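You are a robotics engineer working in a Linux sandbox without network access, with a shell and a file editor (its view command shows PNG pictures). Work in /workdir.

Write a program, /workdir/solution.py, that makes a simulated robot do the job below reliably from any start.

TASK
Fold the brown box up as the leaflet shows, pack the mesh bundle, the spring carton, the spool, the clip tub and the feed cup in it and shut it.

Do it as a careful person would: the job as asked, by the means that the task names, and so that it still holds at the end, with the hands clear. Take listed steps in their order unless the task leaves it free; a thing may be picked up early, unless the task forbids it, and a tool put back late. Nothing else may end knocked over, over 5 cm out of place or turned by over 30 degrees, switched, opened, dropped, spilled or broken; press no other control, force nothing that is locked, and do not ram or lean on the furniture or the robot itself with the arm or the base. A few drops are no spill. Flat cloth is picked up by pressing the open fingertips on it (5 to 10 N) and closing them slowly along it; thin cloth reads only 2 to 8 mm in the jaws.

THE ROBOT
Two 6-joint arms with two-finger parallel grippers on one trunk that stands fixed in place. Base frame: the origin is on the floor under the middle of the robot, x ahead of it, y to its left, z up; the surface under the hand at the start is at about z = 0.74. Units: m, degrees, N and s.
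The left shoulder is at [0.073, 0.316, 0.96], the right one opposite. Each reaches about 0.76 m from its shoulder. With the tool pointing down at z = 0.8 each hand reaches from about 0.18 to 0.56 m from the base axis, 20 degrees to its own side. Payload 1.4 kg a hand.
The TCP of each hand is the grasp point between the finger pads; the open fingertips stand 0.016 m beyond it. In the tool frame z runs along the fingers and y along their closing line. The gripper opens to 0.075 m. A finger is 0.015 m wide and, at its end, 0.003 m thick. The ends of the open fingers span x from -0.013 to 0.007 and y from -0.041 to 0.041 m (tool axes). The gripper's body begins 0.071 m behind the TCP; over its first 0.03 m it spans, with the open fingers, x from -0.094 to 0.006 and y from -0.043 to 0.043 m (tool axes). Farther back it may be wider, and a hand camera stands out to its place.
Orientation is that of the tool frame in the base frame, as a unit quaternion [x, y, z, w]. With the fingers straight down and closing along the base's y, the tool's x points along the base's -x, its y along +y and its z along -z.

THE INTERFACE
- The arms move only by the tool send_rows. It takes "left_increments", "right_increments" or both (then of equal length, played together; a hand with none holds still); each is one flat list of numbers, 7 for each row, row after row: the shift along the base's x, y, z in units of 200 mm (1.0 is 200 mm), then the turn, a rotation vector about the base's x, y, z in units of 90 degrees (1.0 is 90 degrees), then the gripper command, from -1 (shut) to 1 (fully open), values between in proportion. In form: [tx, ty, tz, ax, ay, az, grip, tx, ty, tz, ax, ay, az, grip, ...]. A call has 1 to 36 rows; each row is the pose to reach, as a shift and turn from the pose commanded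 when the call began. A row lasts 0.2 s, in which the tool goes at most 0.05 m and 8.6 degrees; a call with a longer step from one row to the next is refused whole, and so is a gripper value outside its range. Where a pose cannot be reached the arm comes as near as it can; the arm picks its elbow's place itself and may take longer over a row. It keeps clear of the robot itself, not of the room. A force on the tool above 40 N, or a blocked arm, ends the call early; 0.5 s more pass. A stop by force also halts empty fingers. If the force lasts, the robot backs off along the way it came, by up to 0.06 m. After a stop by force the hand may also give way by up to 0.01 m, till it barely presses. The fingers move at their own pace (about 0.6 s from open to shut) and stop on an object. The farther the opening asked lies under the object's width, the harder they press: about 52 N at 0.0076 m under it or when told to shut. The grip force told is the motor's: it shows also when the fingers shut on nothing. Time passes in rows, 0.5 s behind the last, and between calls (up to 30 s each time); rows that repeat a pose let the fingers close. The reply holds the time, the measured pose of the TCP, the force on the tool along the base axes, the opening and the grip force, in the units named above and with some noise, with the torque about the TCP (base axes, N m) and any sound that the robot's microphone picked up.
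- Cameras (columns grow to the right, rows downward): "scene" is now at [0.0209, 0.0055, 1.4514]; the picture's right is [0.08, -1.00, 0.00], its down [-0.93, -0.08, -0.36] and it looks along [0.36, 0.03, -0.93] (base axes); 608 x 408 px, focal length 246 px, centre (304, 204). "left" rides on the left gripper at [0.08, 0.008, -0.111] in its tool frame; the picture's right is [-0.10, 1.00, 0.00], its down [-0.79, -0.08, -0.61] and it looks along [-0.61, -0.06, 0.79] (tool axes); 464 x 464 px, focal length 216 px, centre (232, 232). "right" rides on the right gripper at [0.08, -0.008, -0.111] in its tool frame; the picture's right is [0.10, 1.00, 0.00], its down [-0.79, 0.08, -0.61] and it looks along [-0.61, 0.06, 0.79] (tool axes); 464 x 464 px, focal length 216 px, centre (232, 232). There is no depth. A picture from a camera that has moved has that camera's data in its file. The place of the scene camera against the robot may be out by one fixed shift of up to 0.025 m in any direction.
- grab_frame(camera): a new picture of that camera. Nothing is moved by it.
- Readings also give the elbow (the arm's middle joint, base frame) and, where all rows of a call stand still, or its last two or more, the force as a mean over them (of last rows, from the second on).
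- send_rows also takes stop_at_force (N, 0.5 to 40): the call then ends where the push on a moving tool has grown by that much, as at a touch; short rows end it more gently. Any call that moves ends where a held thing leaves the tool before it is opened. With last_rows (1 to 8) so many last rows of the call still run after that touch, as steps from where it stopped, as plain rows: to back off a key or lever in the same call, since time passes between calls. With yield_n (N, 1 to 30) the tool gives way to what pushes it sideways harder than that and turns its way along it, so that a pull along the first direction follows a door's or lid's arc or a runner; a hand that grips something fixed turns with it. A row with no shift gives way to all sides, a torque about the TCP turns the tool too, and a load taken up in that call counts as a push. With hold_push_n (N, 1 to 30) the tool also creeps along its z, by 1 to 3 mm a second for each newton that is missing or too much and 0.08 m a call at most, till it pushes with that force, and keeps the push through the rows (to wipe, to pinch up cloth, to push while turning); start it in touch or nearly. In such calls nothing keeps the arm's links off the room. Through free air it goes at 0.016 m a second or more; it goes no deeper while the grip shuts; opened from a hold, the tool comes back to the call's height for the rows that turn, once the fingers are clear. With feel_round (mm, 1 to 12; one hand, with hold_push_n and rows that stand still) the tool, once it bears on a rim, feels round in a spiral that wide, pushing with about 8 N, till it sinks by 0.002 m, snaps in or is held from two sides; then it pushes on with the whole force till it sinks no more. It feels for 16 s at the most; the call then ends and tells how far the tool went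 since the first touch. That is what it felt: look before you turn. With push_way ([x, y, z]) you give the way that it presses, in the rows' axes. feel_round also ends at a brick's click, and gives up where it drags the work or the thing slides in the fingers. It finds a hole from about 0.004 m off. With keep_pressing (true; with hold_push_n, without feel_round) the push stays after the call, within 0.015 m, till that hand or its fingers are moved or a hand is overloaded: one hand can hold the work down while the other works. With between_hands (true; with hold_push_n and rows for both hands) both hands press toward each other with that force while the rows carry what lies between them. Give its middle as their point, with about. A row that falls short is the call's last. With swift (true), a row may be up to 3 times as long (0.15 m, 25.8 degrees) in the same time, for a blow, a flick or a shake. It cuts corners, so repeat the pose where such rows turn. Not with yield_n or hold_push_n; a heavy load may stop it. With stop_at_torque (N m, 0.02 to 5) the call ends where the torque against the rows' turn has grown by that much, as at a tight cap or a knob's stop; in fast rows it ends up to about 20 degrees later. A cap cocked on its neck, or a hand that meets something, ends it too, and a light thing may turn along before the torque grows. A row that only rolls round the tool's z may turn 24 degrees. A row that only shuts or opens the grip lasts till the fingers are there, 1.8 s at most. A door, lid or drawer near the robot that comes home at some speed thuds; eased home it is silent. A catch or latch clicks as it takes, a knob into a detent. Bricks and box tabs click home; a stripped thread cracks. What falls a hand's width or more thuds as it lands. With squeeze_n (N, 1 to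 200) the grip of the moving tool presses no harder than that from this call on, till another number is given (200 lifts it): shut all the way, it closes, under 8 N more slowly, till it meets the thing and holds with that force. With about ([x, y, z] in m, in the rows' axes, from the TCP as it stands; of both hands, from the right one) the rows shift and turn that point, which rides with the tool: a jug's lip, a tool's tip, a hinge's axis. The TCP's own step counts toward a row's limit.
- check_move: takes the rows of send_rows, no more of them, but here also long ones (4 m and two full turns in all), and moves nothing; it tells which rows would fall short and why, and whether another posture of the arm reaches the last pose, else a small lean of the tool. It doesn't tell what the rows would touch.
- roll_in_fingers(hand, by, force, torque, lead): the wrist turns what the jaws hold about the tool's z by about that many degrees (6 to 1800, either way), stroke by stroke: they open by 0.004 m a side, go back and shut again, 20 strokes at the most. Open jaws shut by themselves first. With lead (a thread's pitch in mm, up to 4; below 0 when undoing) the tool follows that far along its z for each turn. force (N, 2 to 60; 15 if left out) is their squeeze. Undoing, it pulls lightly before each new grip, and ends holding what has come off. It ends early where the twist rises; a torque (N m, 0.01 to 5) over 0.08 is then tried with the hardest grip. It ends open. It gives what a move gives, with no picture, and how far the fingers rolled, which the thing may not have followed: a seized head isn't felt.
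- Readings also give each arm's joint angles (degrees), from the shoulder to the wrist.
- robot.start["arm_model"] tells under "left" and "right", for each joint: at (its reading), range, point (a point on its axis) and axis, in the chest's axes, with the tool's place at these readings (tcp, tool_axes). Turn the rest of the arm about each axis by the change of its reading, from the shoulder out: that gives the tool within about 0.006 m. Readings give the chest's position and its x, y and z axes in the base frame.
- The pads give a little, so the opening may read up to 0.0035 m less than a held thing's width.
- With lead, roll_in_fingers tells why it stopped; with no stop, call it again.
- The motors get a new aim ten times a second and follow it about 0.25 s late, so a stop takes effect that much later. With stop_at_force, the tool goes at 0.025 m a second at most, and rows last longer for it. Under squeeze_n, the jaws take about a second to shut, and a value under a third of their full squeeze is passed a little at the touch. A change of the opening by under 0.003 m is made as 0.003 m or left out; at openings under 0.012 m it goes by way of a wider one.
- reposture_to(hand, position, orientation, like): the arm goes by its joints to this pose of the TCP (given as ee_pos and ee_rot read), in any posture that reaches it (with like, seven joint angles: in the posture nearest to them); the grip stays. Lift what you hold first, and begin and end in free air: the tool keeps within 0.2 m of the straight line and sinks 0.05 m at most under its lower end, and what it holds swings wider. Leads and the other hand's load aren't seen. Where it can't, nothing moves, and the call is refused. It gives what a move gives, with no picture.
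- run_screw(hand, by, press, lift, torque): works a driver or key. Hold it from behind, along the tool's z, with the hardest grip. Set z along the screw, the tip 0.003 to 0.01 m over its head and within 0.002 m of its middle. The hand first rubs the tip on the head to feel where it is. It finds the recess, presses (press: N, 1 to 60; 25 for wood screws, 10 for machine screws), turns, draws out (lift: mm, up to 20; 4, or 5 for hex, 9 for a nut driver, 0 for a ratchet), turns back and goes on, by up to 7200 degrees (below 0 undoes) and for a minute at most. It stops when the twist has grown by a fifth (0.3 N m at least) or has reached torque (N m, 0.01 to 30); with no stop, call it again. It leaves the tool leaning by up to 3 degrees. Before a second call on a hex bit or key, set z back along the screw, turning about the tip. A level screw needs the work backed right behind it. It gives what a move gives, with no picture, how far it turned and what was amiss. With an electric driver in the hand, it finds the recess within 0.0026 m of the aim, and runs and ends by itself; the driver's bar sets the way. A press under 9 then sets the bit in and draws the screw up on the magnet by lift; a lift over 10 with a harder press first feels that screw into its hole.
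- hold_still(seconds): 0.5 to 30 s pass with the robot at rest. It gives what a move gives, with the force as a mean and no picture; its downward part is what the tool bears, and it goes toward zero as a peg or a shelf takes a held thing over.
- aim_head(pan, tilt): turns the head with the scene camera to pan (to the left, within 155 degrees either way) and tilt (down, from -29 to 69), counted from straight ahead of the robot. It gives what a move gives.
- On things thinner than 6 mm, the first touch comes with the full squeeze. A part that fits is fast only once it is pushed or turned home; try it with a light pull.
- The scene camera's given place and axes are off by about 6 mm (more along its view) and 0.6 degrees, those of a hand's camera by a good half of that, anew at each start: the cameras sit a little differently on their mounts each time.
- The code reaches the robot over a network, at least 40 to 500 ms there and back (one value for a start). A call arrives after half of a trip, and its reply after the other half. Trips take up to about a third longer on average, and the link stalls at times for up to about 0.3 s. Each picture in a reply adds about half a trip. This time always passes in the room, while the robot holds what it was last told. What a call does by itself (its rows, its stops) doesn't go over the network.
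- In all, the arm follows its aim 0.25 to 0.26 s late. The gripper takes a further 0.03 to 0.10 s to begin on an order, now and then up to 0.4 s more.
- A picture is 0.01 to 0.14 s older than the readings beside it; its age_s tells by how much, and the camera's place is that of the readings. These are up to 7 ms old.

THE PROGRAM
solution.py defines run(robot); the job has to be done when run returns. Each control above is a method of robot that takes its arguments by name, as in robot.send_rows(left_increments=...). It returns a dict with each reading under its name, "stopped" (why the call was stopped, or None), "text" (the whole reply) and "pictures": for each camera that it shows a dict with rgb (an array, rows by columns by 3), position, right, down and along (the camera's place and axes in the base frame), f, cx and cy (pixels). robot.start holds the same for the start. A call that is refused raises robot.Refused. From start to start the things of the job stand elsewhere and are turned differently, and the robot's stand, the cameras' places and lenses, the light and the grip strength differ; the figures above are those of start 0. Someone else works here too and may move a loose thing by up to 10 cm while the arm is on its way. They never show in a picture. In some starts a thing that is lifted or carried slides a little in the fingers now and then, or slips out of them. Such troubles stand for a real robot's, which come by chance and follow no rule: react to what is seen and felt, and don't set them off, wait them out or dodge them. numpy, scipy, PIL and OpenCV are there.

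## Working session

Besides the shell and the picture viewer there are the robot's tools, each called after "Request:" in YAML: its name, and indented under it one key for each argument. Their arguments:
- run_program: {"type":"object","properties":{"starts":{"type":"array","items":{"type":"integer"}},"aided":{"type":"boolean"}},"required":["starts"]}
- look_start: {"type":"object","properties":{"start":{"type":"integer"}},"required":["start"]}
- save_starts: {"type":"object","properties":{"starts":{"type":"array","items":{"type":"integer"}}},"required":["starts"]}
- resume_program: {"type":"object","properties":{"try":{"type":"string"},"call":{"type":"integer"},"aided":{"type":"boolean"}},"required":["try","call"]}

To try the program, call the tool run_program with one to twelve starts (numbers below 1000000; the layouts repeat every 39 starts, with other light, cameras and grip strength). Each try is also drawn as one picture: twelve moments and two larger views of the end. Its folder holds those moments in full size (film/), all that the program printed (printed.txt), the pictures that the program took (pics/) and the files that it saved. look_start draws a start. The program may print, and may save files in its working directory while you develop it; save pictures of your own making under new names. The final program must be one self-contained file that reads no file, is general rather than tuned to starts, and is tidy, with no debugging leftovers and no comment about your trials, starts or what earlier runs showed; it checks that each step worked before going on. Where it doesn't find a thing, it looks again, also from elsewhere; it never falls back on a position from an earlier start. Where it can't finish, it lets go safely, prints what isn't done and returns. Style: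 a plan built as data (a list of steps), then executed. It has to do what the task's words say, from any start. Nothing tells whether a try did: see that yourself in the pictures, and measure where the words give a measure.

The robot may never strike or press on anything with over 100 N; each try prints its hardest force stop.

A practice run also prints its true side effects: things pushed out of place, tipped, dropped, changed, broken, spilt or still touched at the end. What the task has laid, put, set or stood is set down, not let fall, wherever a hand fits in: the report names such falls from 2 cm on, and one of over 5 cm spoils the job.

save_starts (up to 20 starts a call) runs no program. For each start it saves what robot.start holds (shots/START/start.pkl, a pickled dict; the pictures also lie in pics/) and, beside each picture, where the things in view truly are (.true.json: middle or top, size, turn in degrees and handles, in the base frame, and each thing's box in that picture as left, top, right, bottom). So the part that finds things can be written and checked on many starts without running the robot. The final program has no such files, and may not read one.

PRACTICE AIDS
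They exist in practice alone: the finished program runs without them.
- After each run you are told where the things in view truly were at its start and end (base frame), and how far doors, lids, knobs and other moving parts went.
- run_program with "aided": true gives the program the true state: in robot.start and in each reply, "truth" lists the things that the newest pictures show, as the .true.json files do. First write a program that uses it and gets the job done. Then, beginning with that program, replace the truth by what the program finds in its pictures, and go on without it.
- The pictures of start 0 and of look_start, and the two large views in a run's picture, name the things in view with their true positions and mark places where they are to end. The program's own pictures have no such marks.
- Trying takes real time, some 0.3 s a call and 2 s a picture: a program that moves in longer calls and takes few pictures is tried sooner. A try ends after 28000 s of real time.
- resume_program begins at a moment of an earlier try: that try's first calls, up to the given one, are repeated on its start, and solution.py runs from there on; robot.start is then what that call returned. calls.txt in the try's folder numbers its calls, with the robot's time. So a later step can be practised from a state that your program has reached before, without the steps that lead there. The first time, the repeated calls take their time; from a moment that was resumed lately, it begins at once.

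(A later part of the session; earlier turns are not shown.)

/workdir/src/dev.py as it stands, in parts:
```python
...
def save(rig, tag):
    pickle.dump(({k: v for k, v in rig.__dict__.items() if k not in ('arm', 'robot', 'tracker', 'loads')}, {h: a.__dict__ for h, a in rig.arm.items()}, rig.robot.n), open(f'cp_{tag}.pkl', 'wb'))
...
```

```bash
cd /workdir && md5sum solution.py old/final_147.py && python3 ends.py 148; ls; cat ends.py
```

```text
1441e140801fe97dc97ab75ae43b5dd8  solution.py
1441e140801fe97dc97ab75ae43b5dd8  old/final_147.py
__pycache__
e.py
edlib.py
ends.py
ev.py
exp_shut.py
fin.sh
g.sh
l.sh
lay.py
log.txt
m.png
m.py
mk.sh
off.py
old
pics
rakes.py
rk.py
runs
s.sh
seq.py
shots
solution.py
src
start0
t1.py
th.py
tumble.py
tuv.py
v.py
#!/usr/bin/env python3
import sys,glob
from PIL import Image, ImageDraw
ds=sorted(glob.glob(f'/workdir/runs/{sys.argv[1]}*'))
W=Image.new('RGB',(1500,330*((len(ds)+3)//4)))
for i,d in enumerate(ds):
    f=sorted(glob.glob(d+'/pics/*_scene.png'),key=lambda s:int(s.split('/')[-1].split('_')[0]))[-1]
    im=Image.open(f).crop((229,130,379,262)).resize((375,330),Image.LANCZOS); ImageDraw.Draw(im).text((4,4),d.split('/')[-1],fill='yellow')
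    W.paste(im,((i%4)*375,(i//4)*330))
W.save('/workdir/m.png')
```

View /workdir/m.png

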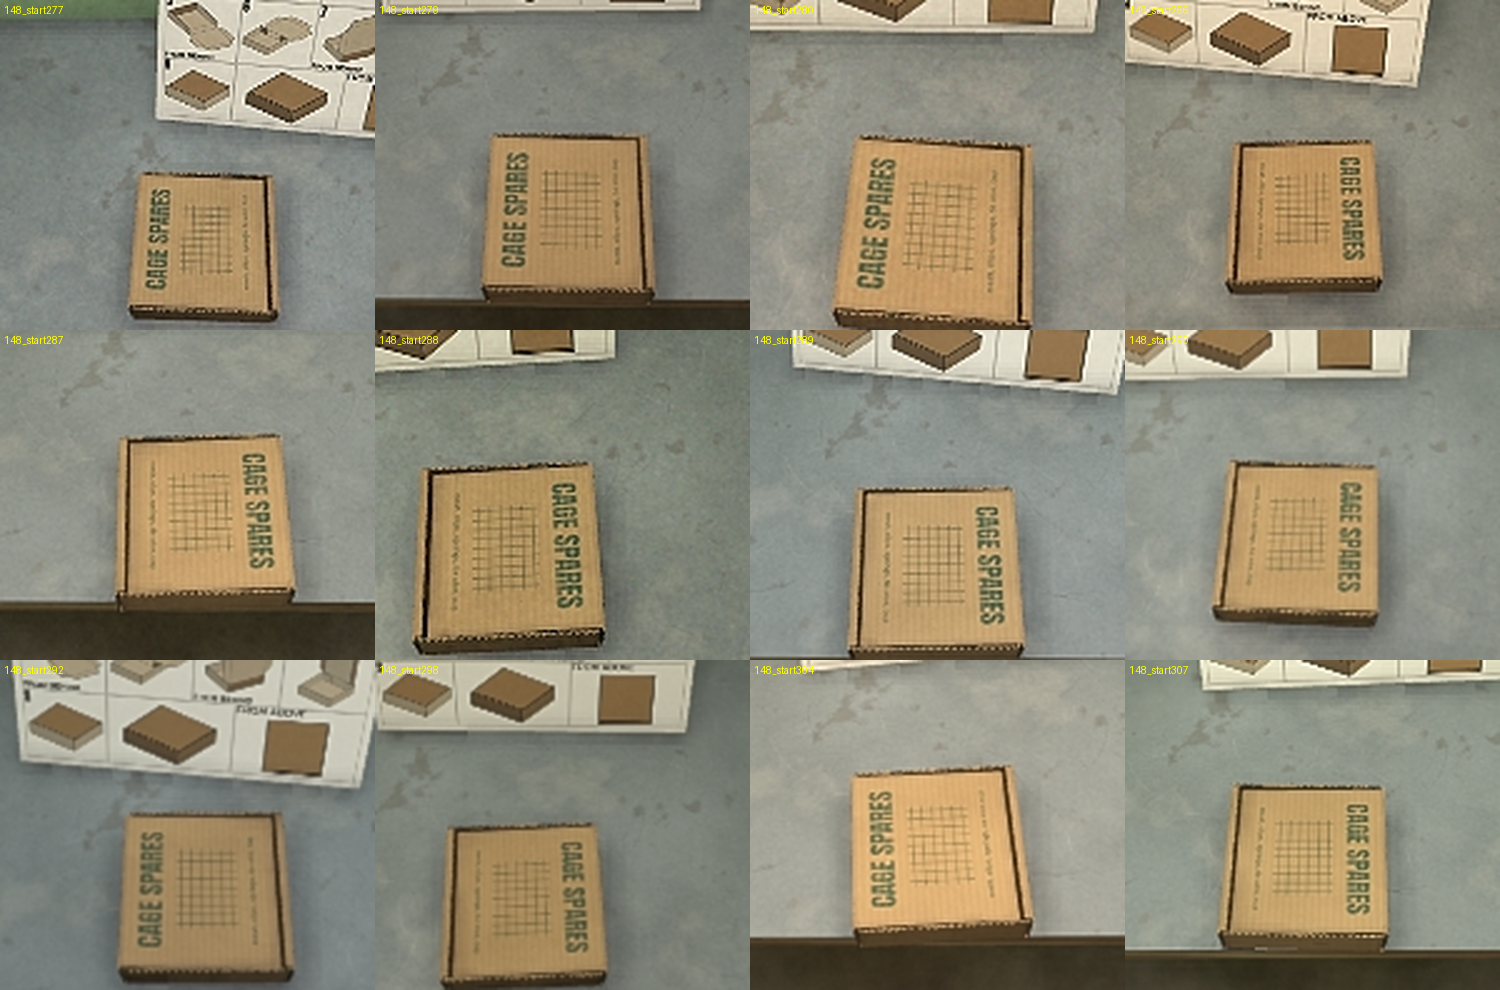

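```bash
cd /workdir && ls -d runs/148*; d=$(ls -d runs/148*277* | head -1); ls $d; cat $d/printed.txt | tail -60; ls $d/pics | grep png | tail -40; ls $d/film
```

```text
runs/148_start277
runs/148_start279
runs/148_start280
runs/148_start286
runs/148_start287
runs/148_start288
runs/148_start289
runs/148_start290
runs/148_start292
runs/148_start298
runs/148_start304
runs/148_start307
calls.txt
film
film.png
pics
printed.txt
solution.py
pack the mesh bundle: the mesh bundle slipped out
637_left.png
649_left.png
660_left.png
662_left.png
677_left.png
691_left.png
703_left.png
716_left.png
718_left.png
732_left.png
747_left.png
758_left.png
769_left.png
777_left.png
786_scene.png
792_scene.png
795_right.png
808_scene.png
810_right.png
823_scene.png
825_left.png
834_scene.png
835_scene.png
837_left.png
844_left.png
852_left.png
857_right.png
864_right.png
873_right.png
877_left.png
881_left.png
890_left.png
892_left.png
897_left.png
906_left.png
909_right.png
913_right.png
923_right.png
926_right.png
966_scene.png
00_0s.png
01_75s.png
02_125s.png
03_241s.png
04_472s.png
05_627s.png
06_862s.png
07_1065s.png
08_1458s.png
09_1695s.png
10_1787s.png
11_1970s.png
```

```bash
cd /workdir && for d in runs/148*; do echo $d; ls $d/pics | grep scene.png | sort -n | tr '\n' ' '; echo; done; sed -n 780,850p runs/148_start277/calls.txt | cut -c1-110; grep -n "PLAN\|def plan" -A32 solution.py | tail -80
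```

```text
runs/148_start277
000_scene.png 003_scene.png 040_scene.png 041_scene.png 042_scene.png 062_scene.png 082_scene.png 121_scene.png 141_scene.png 282_scene.png 786_scene.png 792_scene.png 808_scene.png 823_scene.png 834_scene.png 835_scene.png 966_scene.png 
runs/148_start279
000_scene.png 003_scene.png 039_scene.png 040_scene.png 041_scene.png 062_scene.png 101_scene.png 117_scene.png 165_scene.png 442_scene.png 659_scene.png 672_scene.png 733_scene.png 935_scene.png 941_scene.png 957_scene.png 972_scene.png 1041_scene.png 1059_scene.png 1139_scene.png 
runs/148_start280
000_scene.png 003_scene.png 040_scene.png 041_scene.png 042_scene.png 066_scene.png 086_scene.png 105_scene.png 124_scene.png 162_scene.png 183_scene.png 346_scene.png 876_scene.png 882_scene.png 898_scene.png 913_scene.png 955_scene.png 1051_scene.png 
runs/148_start286
000_scene.png 003_scene.png 040_scene.png 041_scene.png 042_scene.png 066_scene.png 110_scene.png 132_scene.png 153_scene.png 206_scene.png 759_scene.png 765_scene.png 783_scene.png 800_scene.png 923_scene.png 
runs/148_start287
000_scene.png 003_scene.png 040_scene.png 041_scene.png 042_scene.png 061_scene.png 094_scene.png 104_scene.png 105_scene.png 127_scene.png 165_scene.png 180_scene.png 338_scene.png 417_scene.png 813_scene.png 819_scene.png 835_scene.png 849_scene.png 969_scene.png 
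runs/148_start288
000_scene.png 003_scene.png 040_scene.png 041_scene.png 042_scene.png 063_scene.png 085_scene.png 125_scene.png 175_scene.png 758_scene.png 829_scene.png 835_scene.png 851_scene.png 866_scene.png 996_scene.png 
runs/148_start289
000_scene.png 003_scene.png 040_scene.png 041_scene.png 042_scene.png 060_scene.png 083_scene.png 105_scene.png 144_scene.png 162_scene.png 217_scene.png 398_scene.png 803_scene.png 874_scene.png 880_scene.png 896_scene.png 910_scene.png 1040_scene.png 
runs/148_start290
000_scene.png 003_scene.png 042_scene.png 043_scene.png 044_scene.png 067_scene.png 090_scene.png 128_scene.png 146_scene.png 436_scene.png 455_scene.png 471_scene.png 691_scene.png 706_scene.png 761_scene.png 939_scene.png 945_scene.png 961_scene.png 978_scene.png 1104_scene.png 
runs/148_start292
000_scene.png 003_scene.png 040_scene.png 041_scene.png 042_scene.png 085_scene.png 218_scene.png 412_scene.png 582_scene.png 904_scene.png 910_scene.png 926_scene.png 941_scene.png 1060_scene.png 
runs/148_start298
000_scene.png 003_scene.png 040_scene.png 041_scene.png 042_scene.png 066_scene.png 088_scene.png 099_scene.png 100_scene.png 121_scene.png 158_scene.png 616_scene.png 797_scene.png 855_scene.png 861_scene.png 877_scene.png 894_scene.png 1016_scene.png 
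runs/148_start304
000_scene.png 003_scene.png 040_scene.png 041_scene.png 042_scene.png 076_scene.png 077_scene.png 099_scene.png 119_scene.png 159_scene.png 178_scene.png 227_scene.png 678_scene.png 886_scene.png 892_scene.png 908_scene.png 923_scene.png 1046_scene.png 
runs/148_start307
000_scene.png 003_scene.png 040_scene.png 041_scene.png 042_scene.png 062_scene.png 085_scene.png 106_scene.png 127_scene.png 164_scene.png 179_scene.png 729_scene.png 744_scene.png 815_scene.png 821_scene.png 837_scene.png 852_scene.png 979_scene.png 
780 1704.3 s send_rows
781 1705.6 s send_rows
782 1706.9 s send_rows
783 1708.1 s send_rows
784 1712.8 s send_rows
785 1720.3 s send_rows
786 1720.6 s grab_frame
787 1722.2 s send_rows
788 1723.5 s send_rows
789 1724.7 s send_rows
790 1727.3 s send_rows
791 1728.3 s send_rows
792 1730.0 s send_rows
793 1732.5 s send_rows
794 1732.9 s grab_frame
795 1738.7 s send_rows
796 1739.8 s send_rows
797 1740.9 s reposture_to
798 1745.2 s send_rows
799 1745.5 s grab_frame
800 1748.4 s send_rows
801 1749.7 s send_rows
802 1750.9 s send_rows
803 1752.2 s send_rows
804 1757.3 s send_rows
805 1764.3 s send_rows
806 1764.7 s grab_frame
807 1766.3 s send_rows
808 1767.5 s send_rows
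809 1768.8 s send_rows
810 1770.1 s send_rows
811 1772.5 s send_rows
812 1773.6 s send_rows
813 1775.1 s send_rows
814 1777.6 s send_rows
815 1778.0 s grab_frame
816 1782.9 s send_rows
817 1786.8 s send_rows
818 1787.2 s grab_frame
819 1789.9 s send_rows
820 1794.9 s send_rows
821 1802.0 s send_rows
822 1802.4 s grab_frame
823 1804.0 s send_rows
824 1805.2 s send_rows
825 1806.5 s send_rows
826 1807.9 s send_rows
827 1810.4 s send_rows
828 1811.4 s send_rows
829 1813.1 s send_rows
830 1815.6 s send_rows
831 1815.9 s grab_frame
832 1820.7 s send_rows
833 1821.1 s grab_frame
834 1823.7 s send_rows
835 1825.0 s send_rows
836 1828.3 s send_rows
837 1835.3 s send_rows
838 1835.7 s grab_frame
839 1837.2 s send_rows
840 1838.5 s send_rows
841 1839.7 s send_rows
842 1841.0 s send_rows
843 1843.5 s send_rows
844 1844.5 s send_rows
845 1846.2 s send_rows
846 1848.7 s send_rows
847 1849.1 s grab_frame
848 1854.0 s send_rows
849 1857.9 s send_rows
850 1858.3 s grab_frame
642-
643-
644:RIMS, RIM_PLANES = panel_rims()
645-
646-
647-def first_hit(frames, origin, rays):
648-    """The nearest panel on each ray, and its distance in lengths of the ray."""
649-    start = np.einsum('pji,pj->pi', frames[:, :3, :3], origin - frames[:, :3, 3])
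650-    ways = rays @ frames[:, :3, :3]
651-    far = (CARD / 2 - start[:, 2:]) / (ways[..., 2] + 1e-12)
652-    spots = start[:, None, :2] + far[..., None] * ways[..., :2]
653:    inside = (spots @ RIM_PLANES[:, :, :2].transpose(0, 2, 1) + RIM_PLANES[:, None, :, 2]).max(-1) <= 0.0005
654-    far = np.where(inside & (far > 0), far, np.inf)
655-    return far.argmin(0), far.min(0)
656-
657-
658-class Tracker:
659-    """Fits the camera's pose in the box's frame, and the folds, to the edges in a picture."""
660-
661-    def __init__(self, rig, shot):
662-        self.shot, self.box, self.edge = shot, rig.box(), rig.edge
663-        self.camera, self.folds = inv(self.box) @ rig.camera(shot), rig.state[FOLDS].copy()
664-        self.first = self.camera, self.folds.copy()
665-        self.slopes = slopes(lambda s: self.change(inv(rig.box(s)) @ rig.camera(shot, s), s[FOLDS]), rig.state)
666-        self.floor = np.diag(np.square([0.0005] * 3 + [0.002] * 3 + [0.008] * len(self.folds)))
667-        self.prior = np.linalg.inv(self.slopes @ rig.cov @ self.slopes.T + np.diag(np.diag(self.floor) * (np.arange(20) < 6)))
668-
669-    def change(self, camera, folds):
670-        return np.r_[twist_to(self.first[0], camera), folds - self.first[1]]
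671-
672-    def contours(self, rims, folds):
673-        """Those of the rim points that should show as an edge: the point on the blank, its pixel,
674-        the way across the edge, and what lies behind it: card (0), the table (1) or the floor (2)."""
675-        shot, camera, frames, panel = self.shot, self.camera, panel_frames(folds), rims[:, 0].astype(int)
676-        R = frames[panel, :3, :3]
677-        low, out = (R[..., :2] @ rims[:, 1:3, None])[..., 0] + frames[panel, :3, 3], (R[..., :2] @ rims[:, 3:5, None])[..., 0]
678-        pixels = shot.project(camera, low)
679-        along = shot.project(camera, low + MM * cross(out, R[..., 2])) - pixels
680-        across = np.c_[along[:, 1], -along[:, 0]] / (np.linalg.norm(along, axis=1, keepdims=True) + 1e-9)
681-        across *= np.sign(((shot.project(camera, low + MM * out) - pixels) * across).sum(1, keepdims=True))
682-        upper = ((shot.project(camera, low + CARD * R[..., 2]) - pixels) * across).sum(1) > 0
683-        points = low + CARD * R[..., 2] * upper[:, None]
684-        pixels, depth = shot.project(camera, points), apply(inv(camera), points)[:, 2]
685-        beyond = shot.rays(camera, pixels + 2.5 * across)
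--
1954:PLAN = [
1955-    ('find the blank', find_blank),
1956-    *[('calibrate the %s hand' % h, calibrate, h) for h in HANDS],
1957-    ('survey the table', survey),
1958-    *[('get the %s out of the way' % name, put_aside, name) for name in THINGS],
1959-    ('square the blank', slide_box, work_place),
1960-    ('start the inner wall\'s crease', break_inner_crease),
1961-    *[('fold the %s up' % name, fold_panel, name, 83, 153) for name in ('far side', 'near side')],
1962-    ('square the blank', slide_box, work_place),
1963-    ('turn the front ears in', fold_ears, 'front', 77, 160, 0.008),
1964-    ('crease the inner wall', crease_inner_wall),
1965-    *[('straighten the %s' % name, straighten_side, name) for name in ('far side', 'near side')],
1966-    ('raise the front wall', raise_front),
1967-    ('roll the inner wall over and lock its tabs', lock_front),
1968-    ('square the box', slide_box, work_place),
1969-    ('turn the back ears in', fold_ears, 'back', 85, 165, 0.026),
1970-    *[('fold the %s' % name, fold_panel, name, 86, 165) for name in ('far lid wing', 'near lid wing')],
1971-    ('fold the lid flap', fold_panel, 'lid flap', 60, 128),
1972-    ('raise the back wall', raise_back),
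1973-    ('bring the box between the hands', slide_box, packing_place),
1974-    *[('pack the %s' % name, pack, name) for name in BERTHS],
1975-    ('shut the lid', shut_lid)]
1976-TRIES = 6
1977-
1978-
1979-def let_go(rig):
1980-    """Put back what the hands carry, free them from whatever they touch and take them out of the way."""
1981-    for h in sorted(HANDS, key=lambda h: rig.push[h].any()) * 2:
1982-        with contextlib.suppress(Failed, rig.robot.Refused):
1983-            if h in rig.loads:
1984-                carry(rig, h, rig.loads[h].origin)
1985-                set_down(rig, h, rig.loads[h].origin)
1986-            if rig.goal[h][2, 3] < TABLE + 0.09:
--
2012:    execute(Rig(robot), PLAN)
```

```bash
cd /workdir && python3 - <<'E'
import glob
from PIL import Image, ImageDraw
sel={277:808,279:957,280:898,286:783,287:835,288:851,289:896,290:961,292:926,298:877,304:908,307:837}
W=Image.new('RGB',(1520,3*340))
for i,(s,n) in enumerate(sel.items()):
    im=Image.open(f'runs/148_start{s}/pics/{n}_scene.png').crop((209,110,399,280)).resize((380,340),Image.LANCZOS)
    ImageDraw.Draw(im).text((4,4),str(s),fill='yellow'); W.paste(im,((i%4)*380,(i//4)*340))
W.save('m.png')
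W=Image.new('RGB',(464*3,464*4))
k=0
for s,n in sel.items():
    fs=sorted(glob.glob(f'runs/148_start{s}/pics/*_left.png')+glob.glob(f'runs/148_start{s}/pics/*_right.png'),key=lambda f:int(f.split('/')[-1].split('_')[0]))
    first={277:786,279:935,280:876,286:759,287:813,288:829,289:874,290:939,292:904,298:855,304:886,307:815}[s]
    f=[f for f in fs if int(f.split('/')[-1].split('_')[0])<first][-1]
    im=Image.open(f); ImageDraw.Draw(im).text((4,4),f'{s} '+f.split('/')[-1],fill='yellow'); W.paste(im,((k%3)*464,(k//3)*464)); k+=1
W.save('m2.png')
E
```

```text
(no output)
```

View /workdir/m.png

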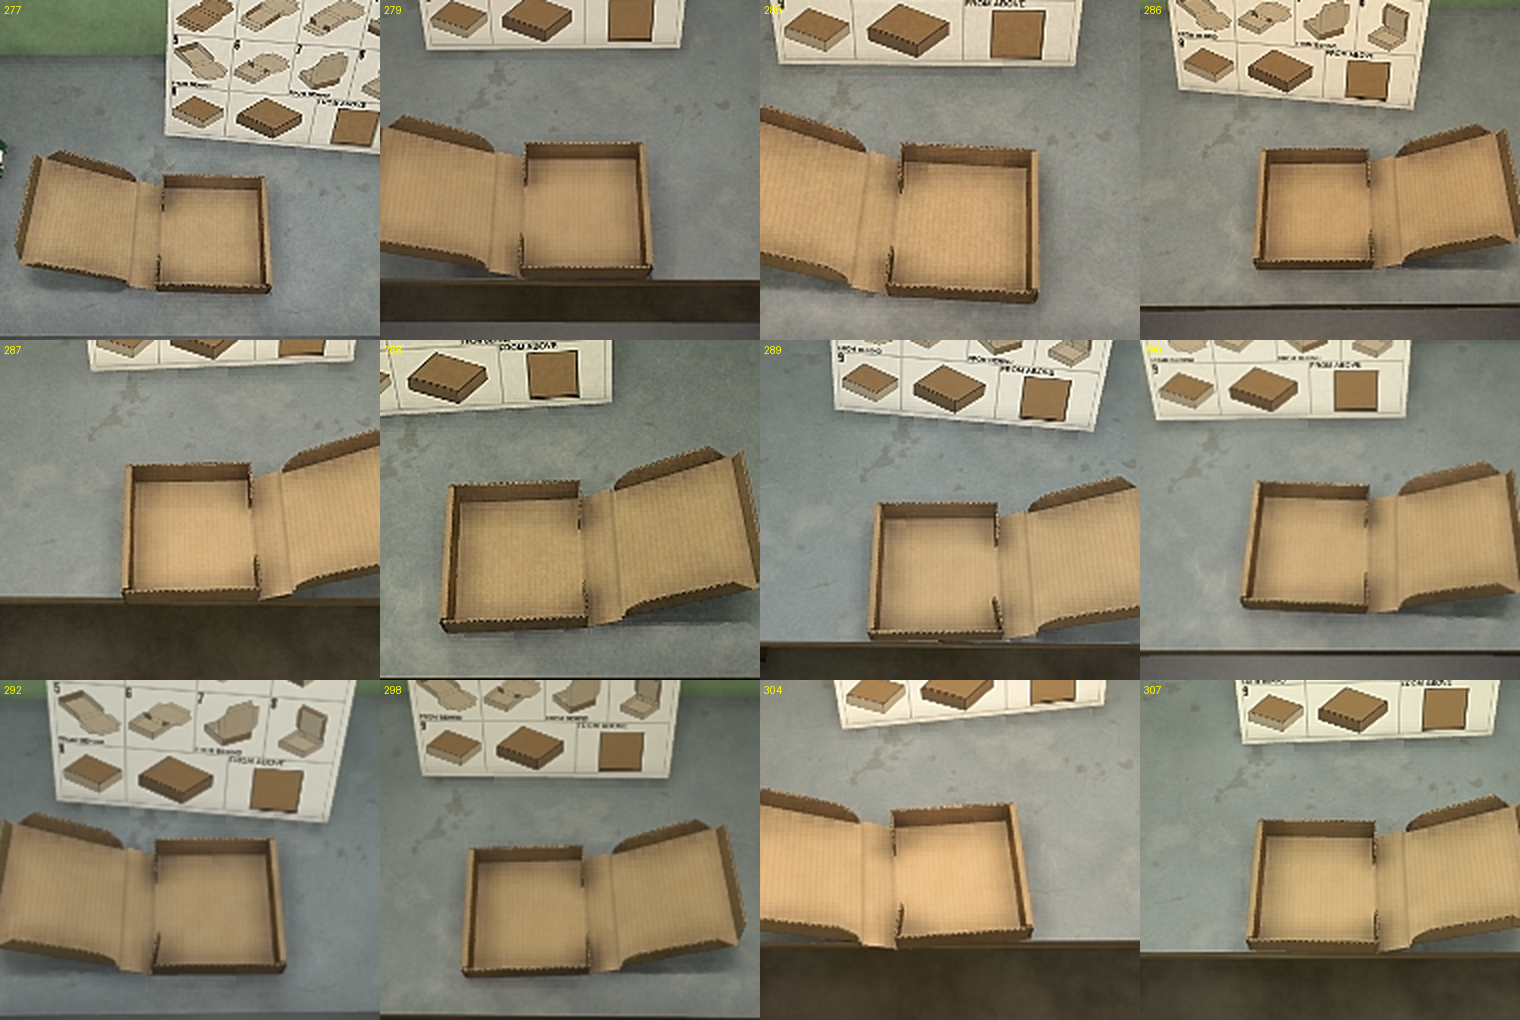

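```bash
cd /workdir && python3 - <<'E'
import glob
from PIL import Image, ImageDraw
ds=sorted(glob.glob('runs/148*'))
for part,sub in enumerate((ds[:6],ds[6:])):
    W=Image.new('RGB',(7*260,6*260))
    for r,d in enumerate(sub):
        fs=sorted(glob.glob(d+'/pics/*_left.png')+glob.glob(d+'/pics/*_right.png'),key=lambda f:int(f.split('/')[-1].split('_')[0]))[-10:-3]
        for c,f in enumerate(fs):
            im=Image.open(f).resize((260,260),Image.LANCZOS); ImageDraw.Draw(im).text((4,4),d[-3:]+' '+f.split('/')[-1],fill='yellow'); W.paste(im,(c*260,r*260))
    W.save(f'm{part+2}.png')
E
```

```text
(no output)
```

View /workdir/m2.png

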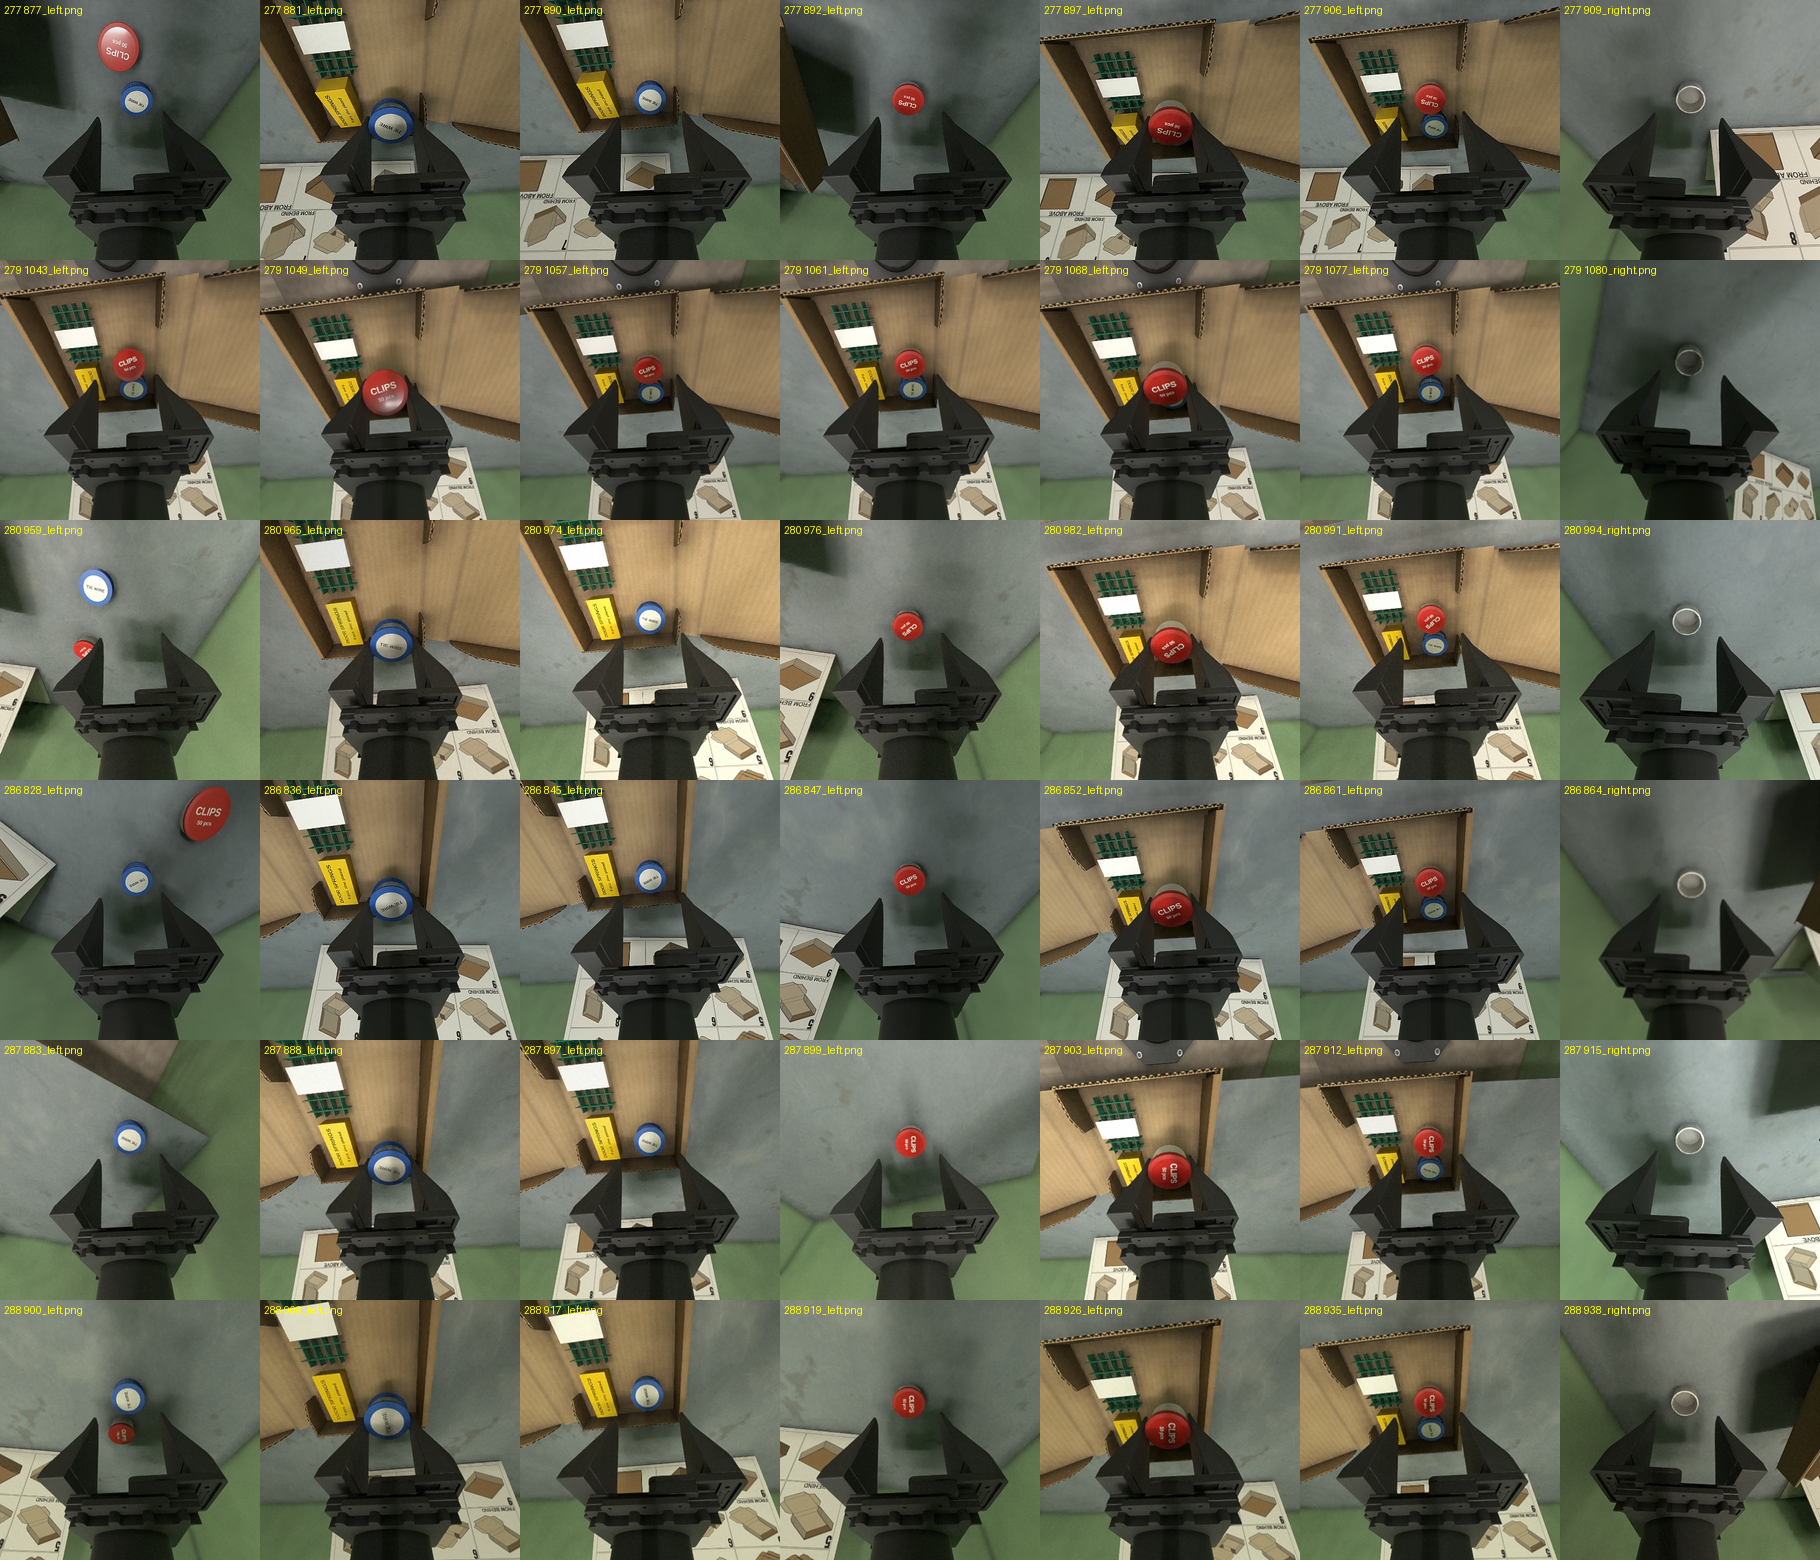

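View /workdir/m3.png

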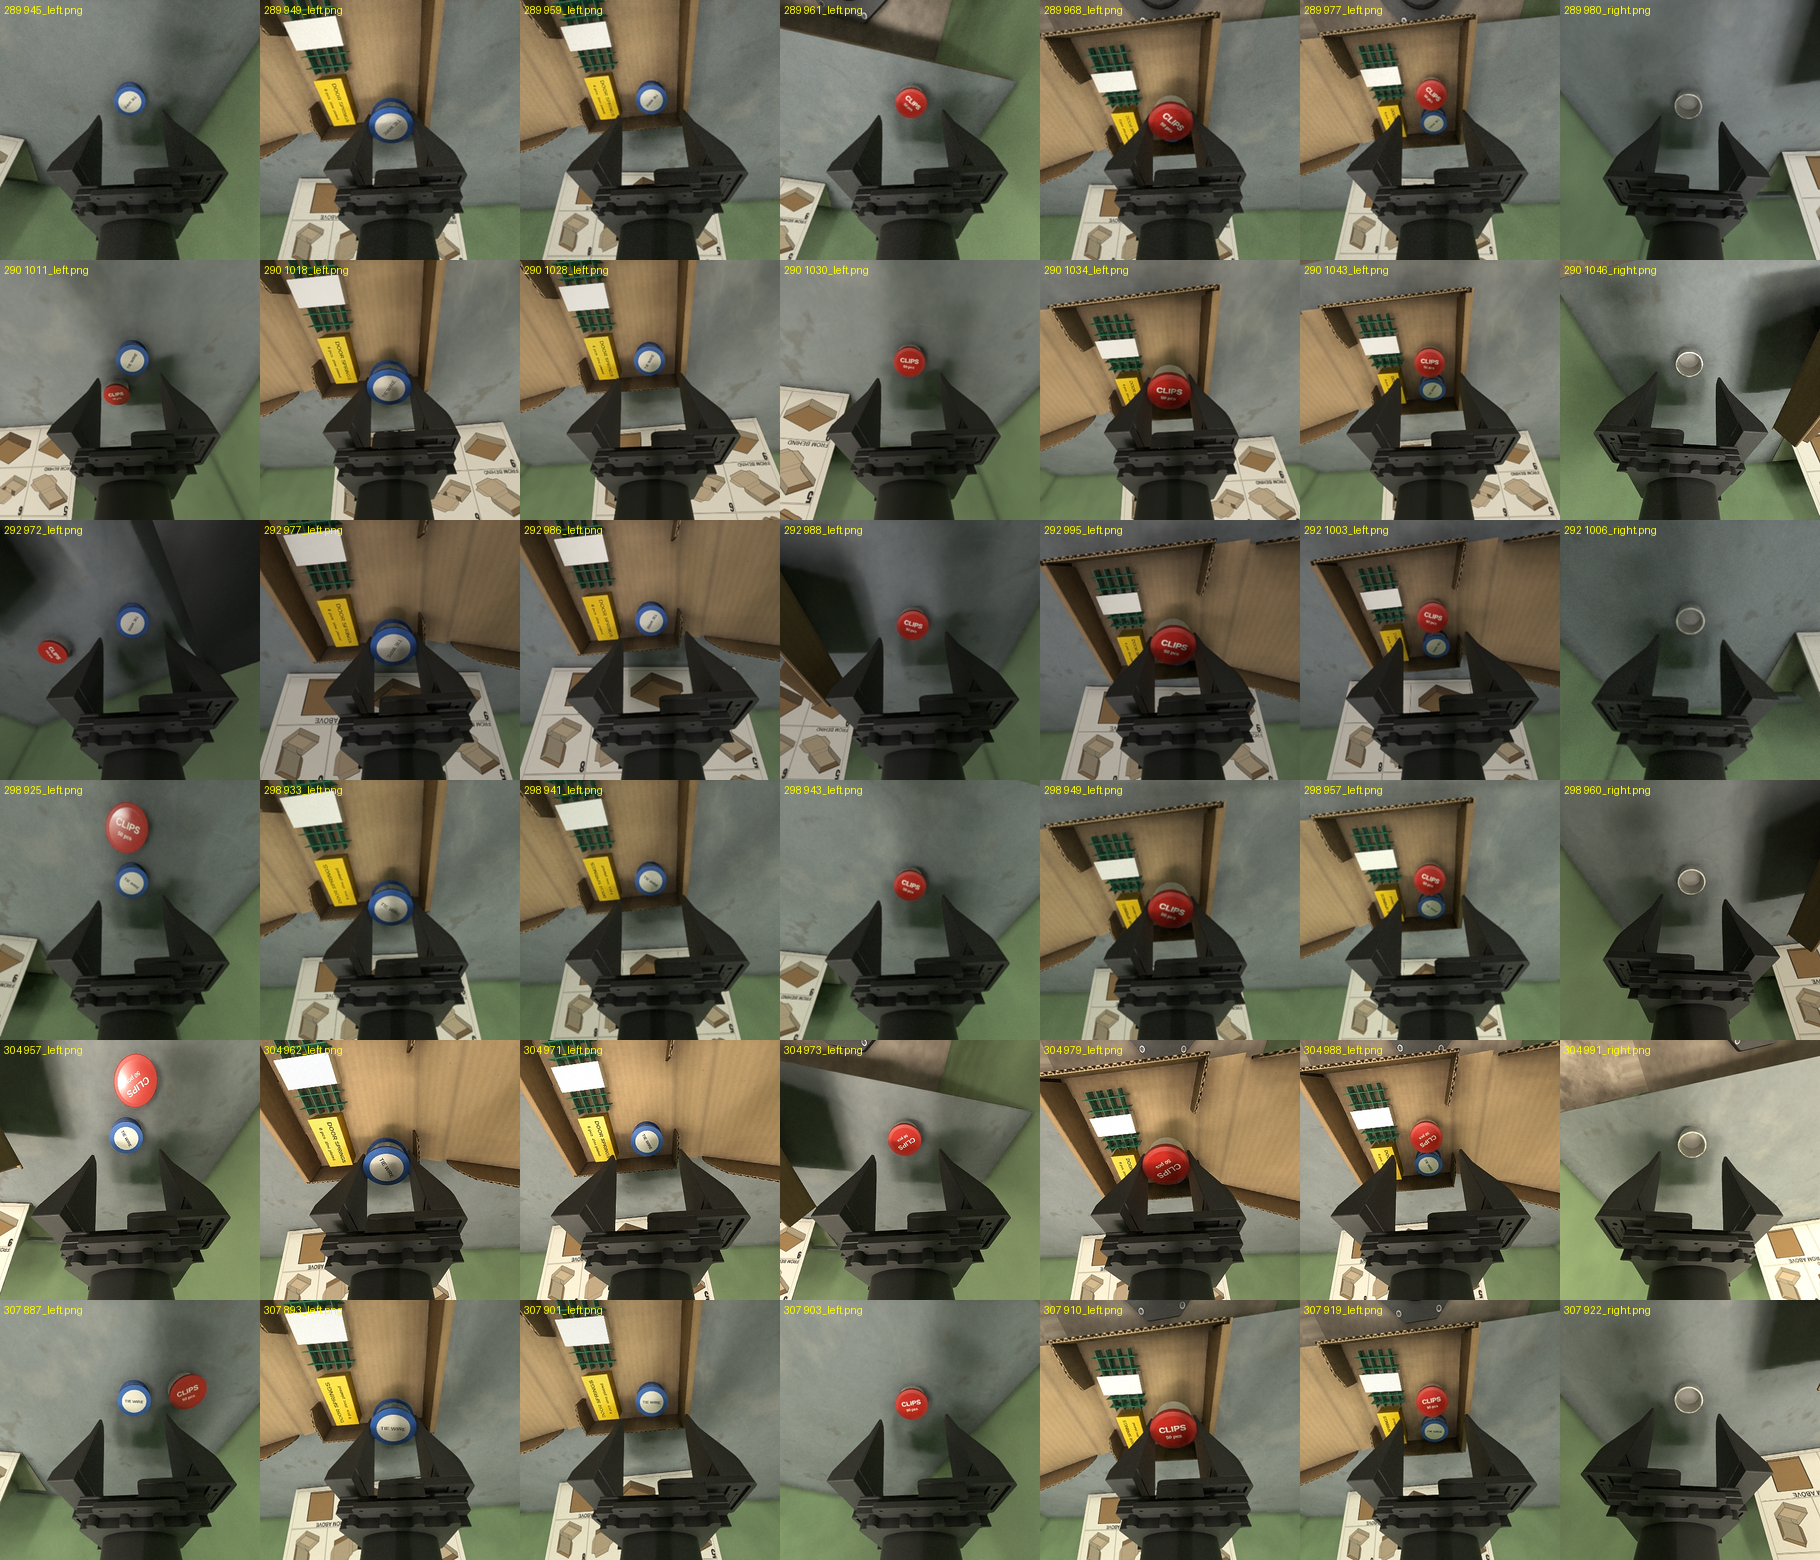

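```bash
cd /workdir && python3 - <<'E'
import glob
from PIL import Image, ImageDraw
ds=sorted(glob.glob('runs/148*'))
W=Image.new('RGB',(4*400,3*400))
for k,d in enumerate(ds):
    f=sorted(glob.glob(d+'/pics/*_left.png')+glob.glob(d+'/pics/*_right.png'),key=lambda f:int(f.split('/')[-1].split('_')[0]))[-2]
    im=Image.open(f).resize((400,400),Image.LANCZOS); ImageDraw.Draw(im).text((4,4),d[-3:]+' '+f.split('/')[-1],fill='yellow'); W.paste(im,((k%4)*400,(k//4)*400))
W.save('m2.png')
E
for d in runs/147* runs/148*; do echo "== $d $(md5sum < $d/solution.py | cut -c1-8)"; cat $d/printed.txt; done
```

```text
== runs/147_start273 1441e140
== runs/147_start274 1441e140
get the mesh bundle out of the way: the mesh bundle slipped out
== runs/147_start275 1441e140
get the spring carton out of the way: the spring carton slipped out
square the blank: stopped in row 4 (right hand): the force on the tool passed its limit at 40 N (the readings are from after the stop); the commanded pose is now the measured one
square the blank: out of reach
roll the inner wall over and lock its tabs: the tabs have not caught
roll the inner wall over and lock its tabs: the tabs have not caught
== runs/147_start276 1441e140
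square the blank: stopped in row 3 (right hand): the force on the tool passed its limit at 40 N (the readings are from after the stop); the commanded pose is now the measured one
square the blank: stopped in row 5 (right hand): the force on the tool passed its limit at 40 N (the readings are from after the stop); the commanded pose is now the measured one
turn the back ears in: the back ears spring back
== runs/147_start278 1441e140
== runs/147_start281 1441e140
== runs/147_start282 1441e140
fold the far side up: stopped in row 6 (left hand): the force on the tool passed its limit at 40 N (the readings are from after the stop); the commanded pose is now the measured one
turn the front ears in: the front ears spring back
pack the spool: the spool slipped out
pack the spool: the spool is not in its place
pack the spool: the spool is not in its place
== runs/147_start283 1441e140
fold the far lid wing: stopped in row 6 (right hand): the force on the tool passed its limit at 40 N (the readings are from after the stop); the commanded pose is now the measured one
== runs/147_start284 1441e140
pack the spool: the spool is not in its place
== runs/147_start285 1441e140
fold the near side up: the near side stands at 70 degrees
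pack the spool: no way to take the spool
== runs/147_start291 1441e140
== runs/147_start293 1441e140
== runs/148_start277 1441e140
pack the mesh bundle: the mesh bundle slipped out
== runs/148_start279 1441e140
pack the clip tub: the clip tub is not in its place
pack the clip tub: the clip tub is not in its place
== runs/148_start280 1441e140
pack the spool: the spool is not in the fingers
== runs/148_start286 1441e140
square the blank: stopped in row 4 (right hand): the force on the tool passed its limit at 40 N (the readings are from after the stop); the commanded pose is now the measured one
== runs/148_start287 1441e140
== runs/148_start288 1441e140
== runs/148_start289 1441e140
== runs/148_start290 1441e140
fold the near side up: the near side stands at 72 degrees
== runs/148_start292 1441e140
turn the front ears in: the front ears spring back
== runs/148_start298 1441e140
get the clip tub out of the way: the clip tub is not in the fingers
== runs/148_start304 1441e140
turn the back ears in: the back ears spring back
== runs/148_start307 1441e140
```

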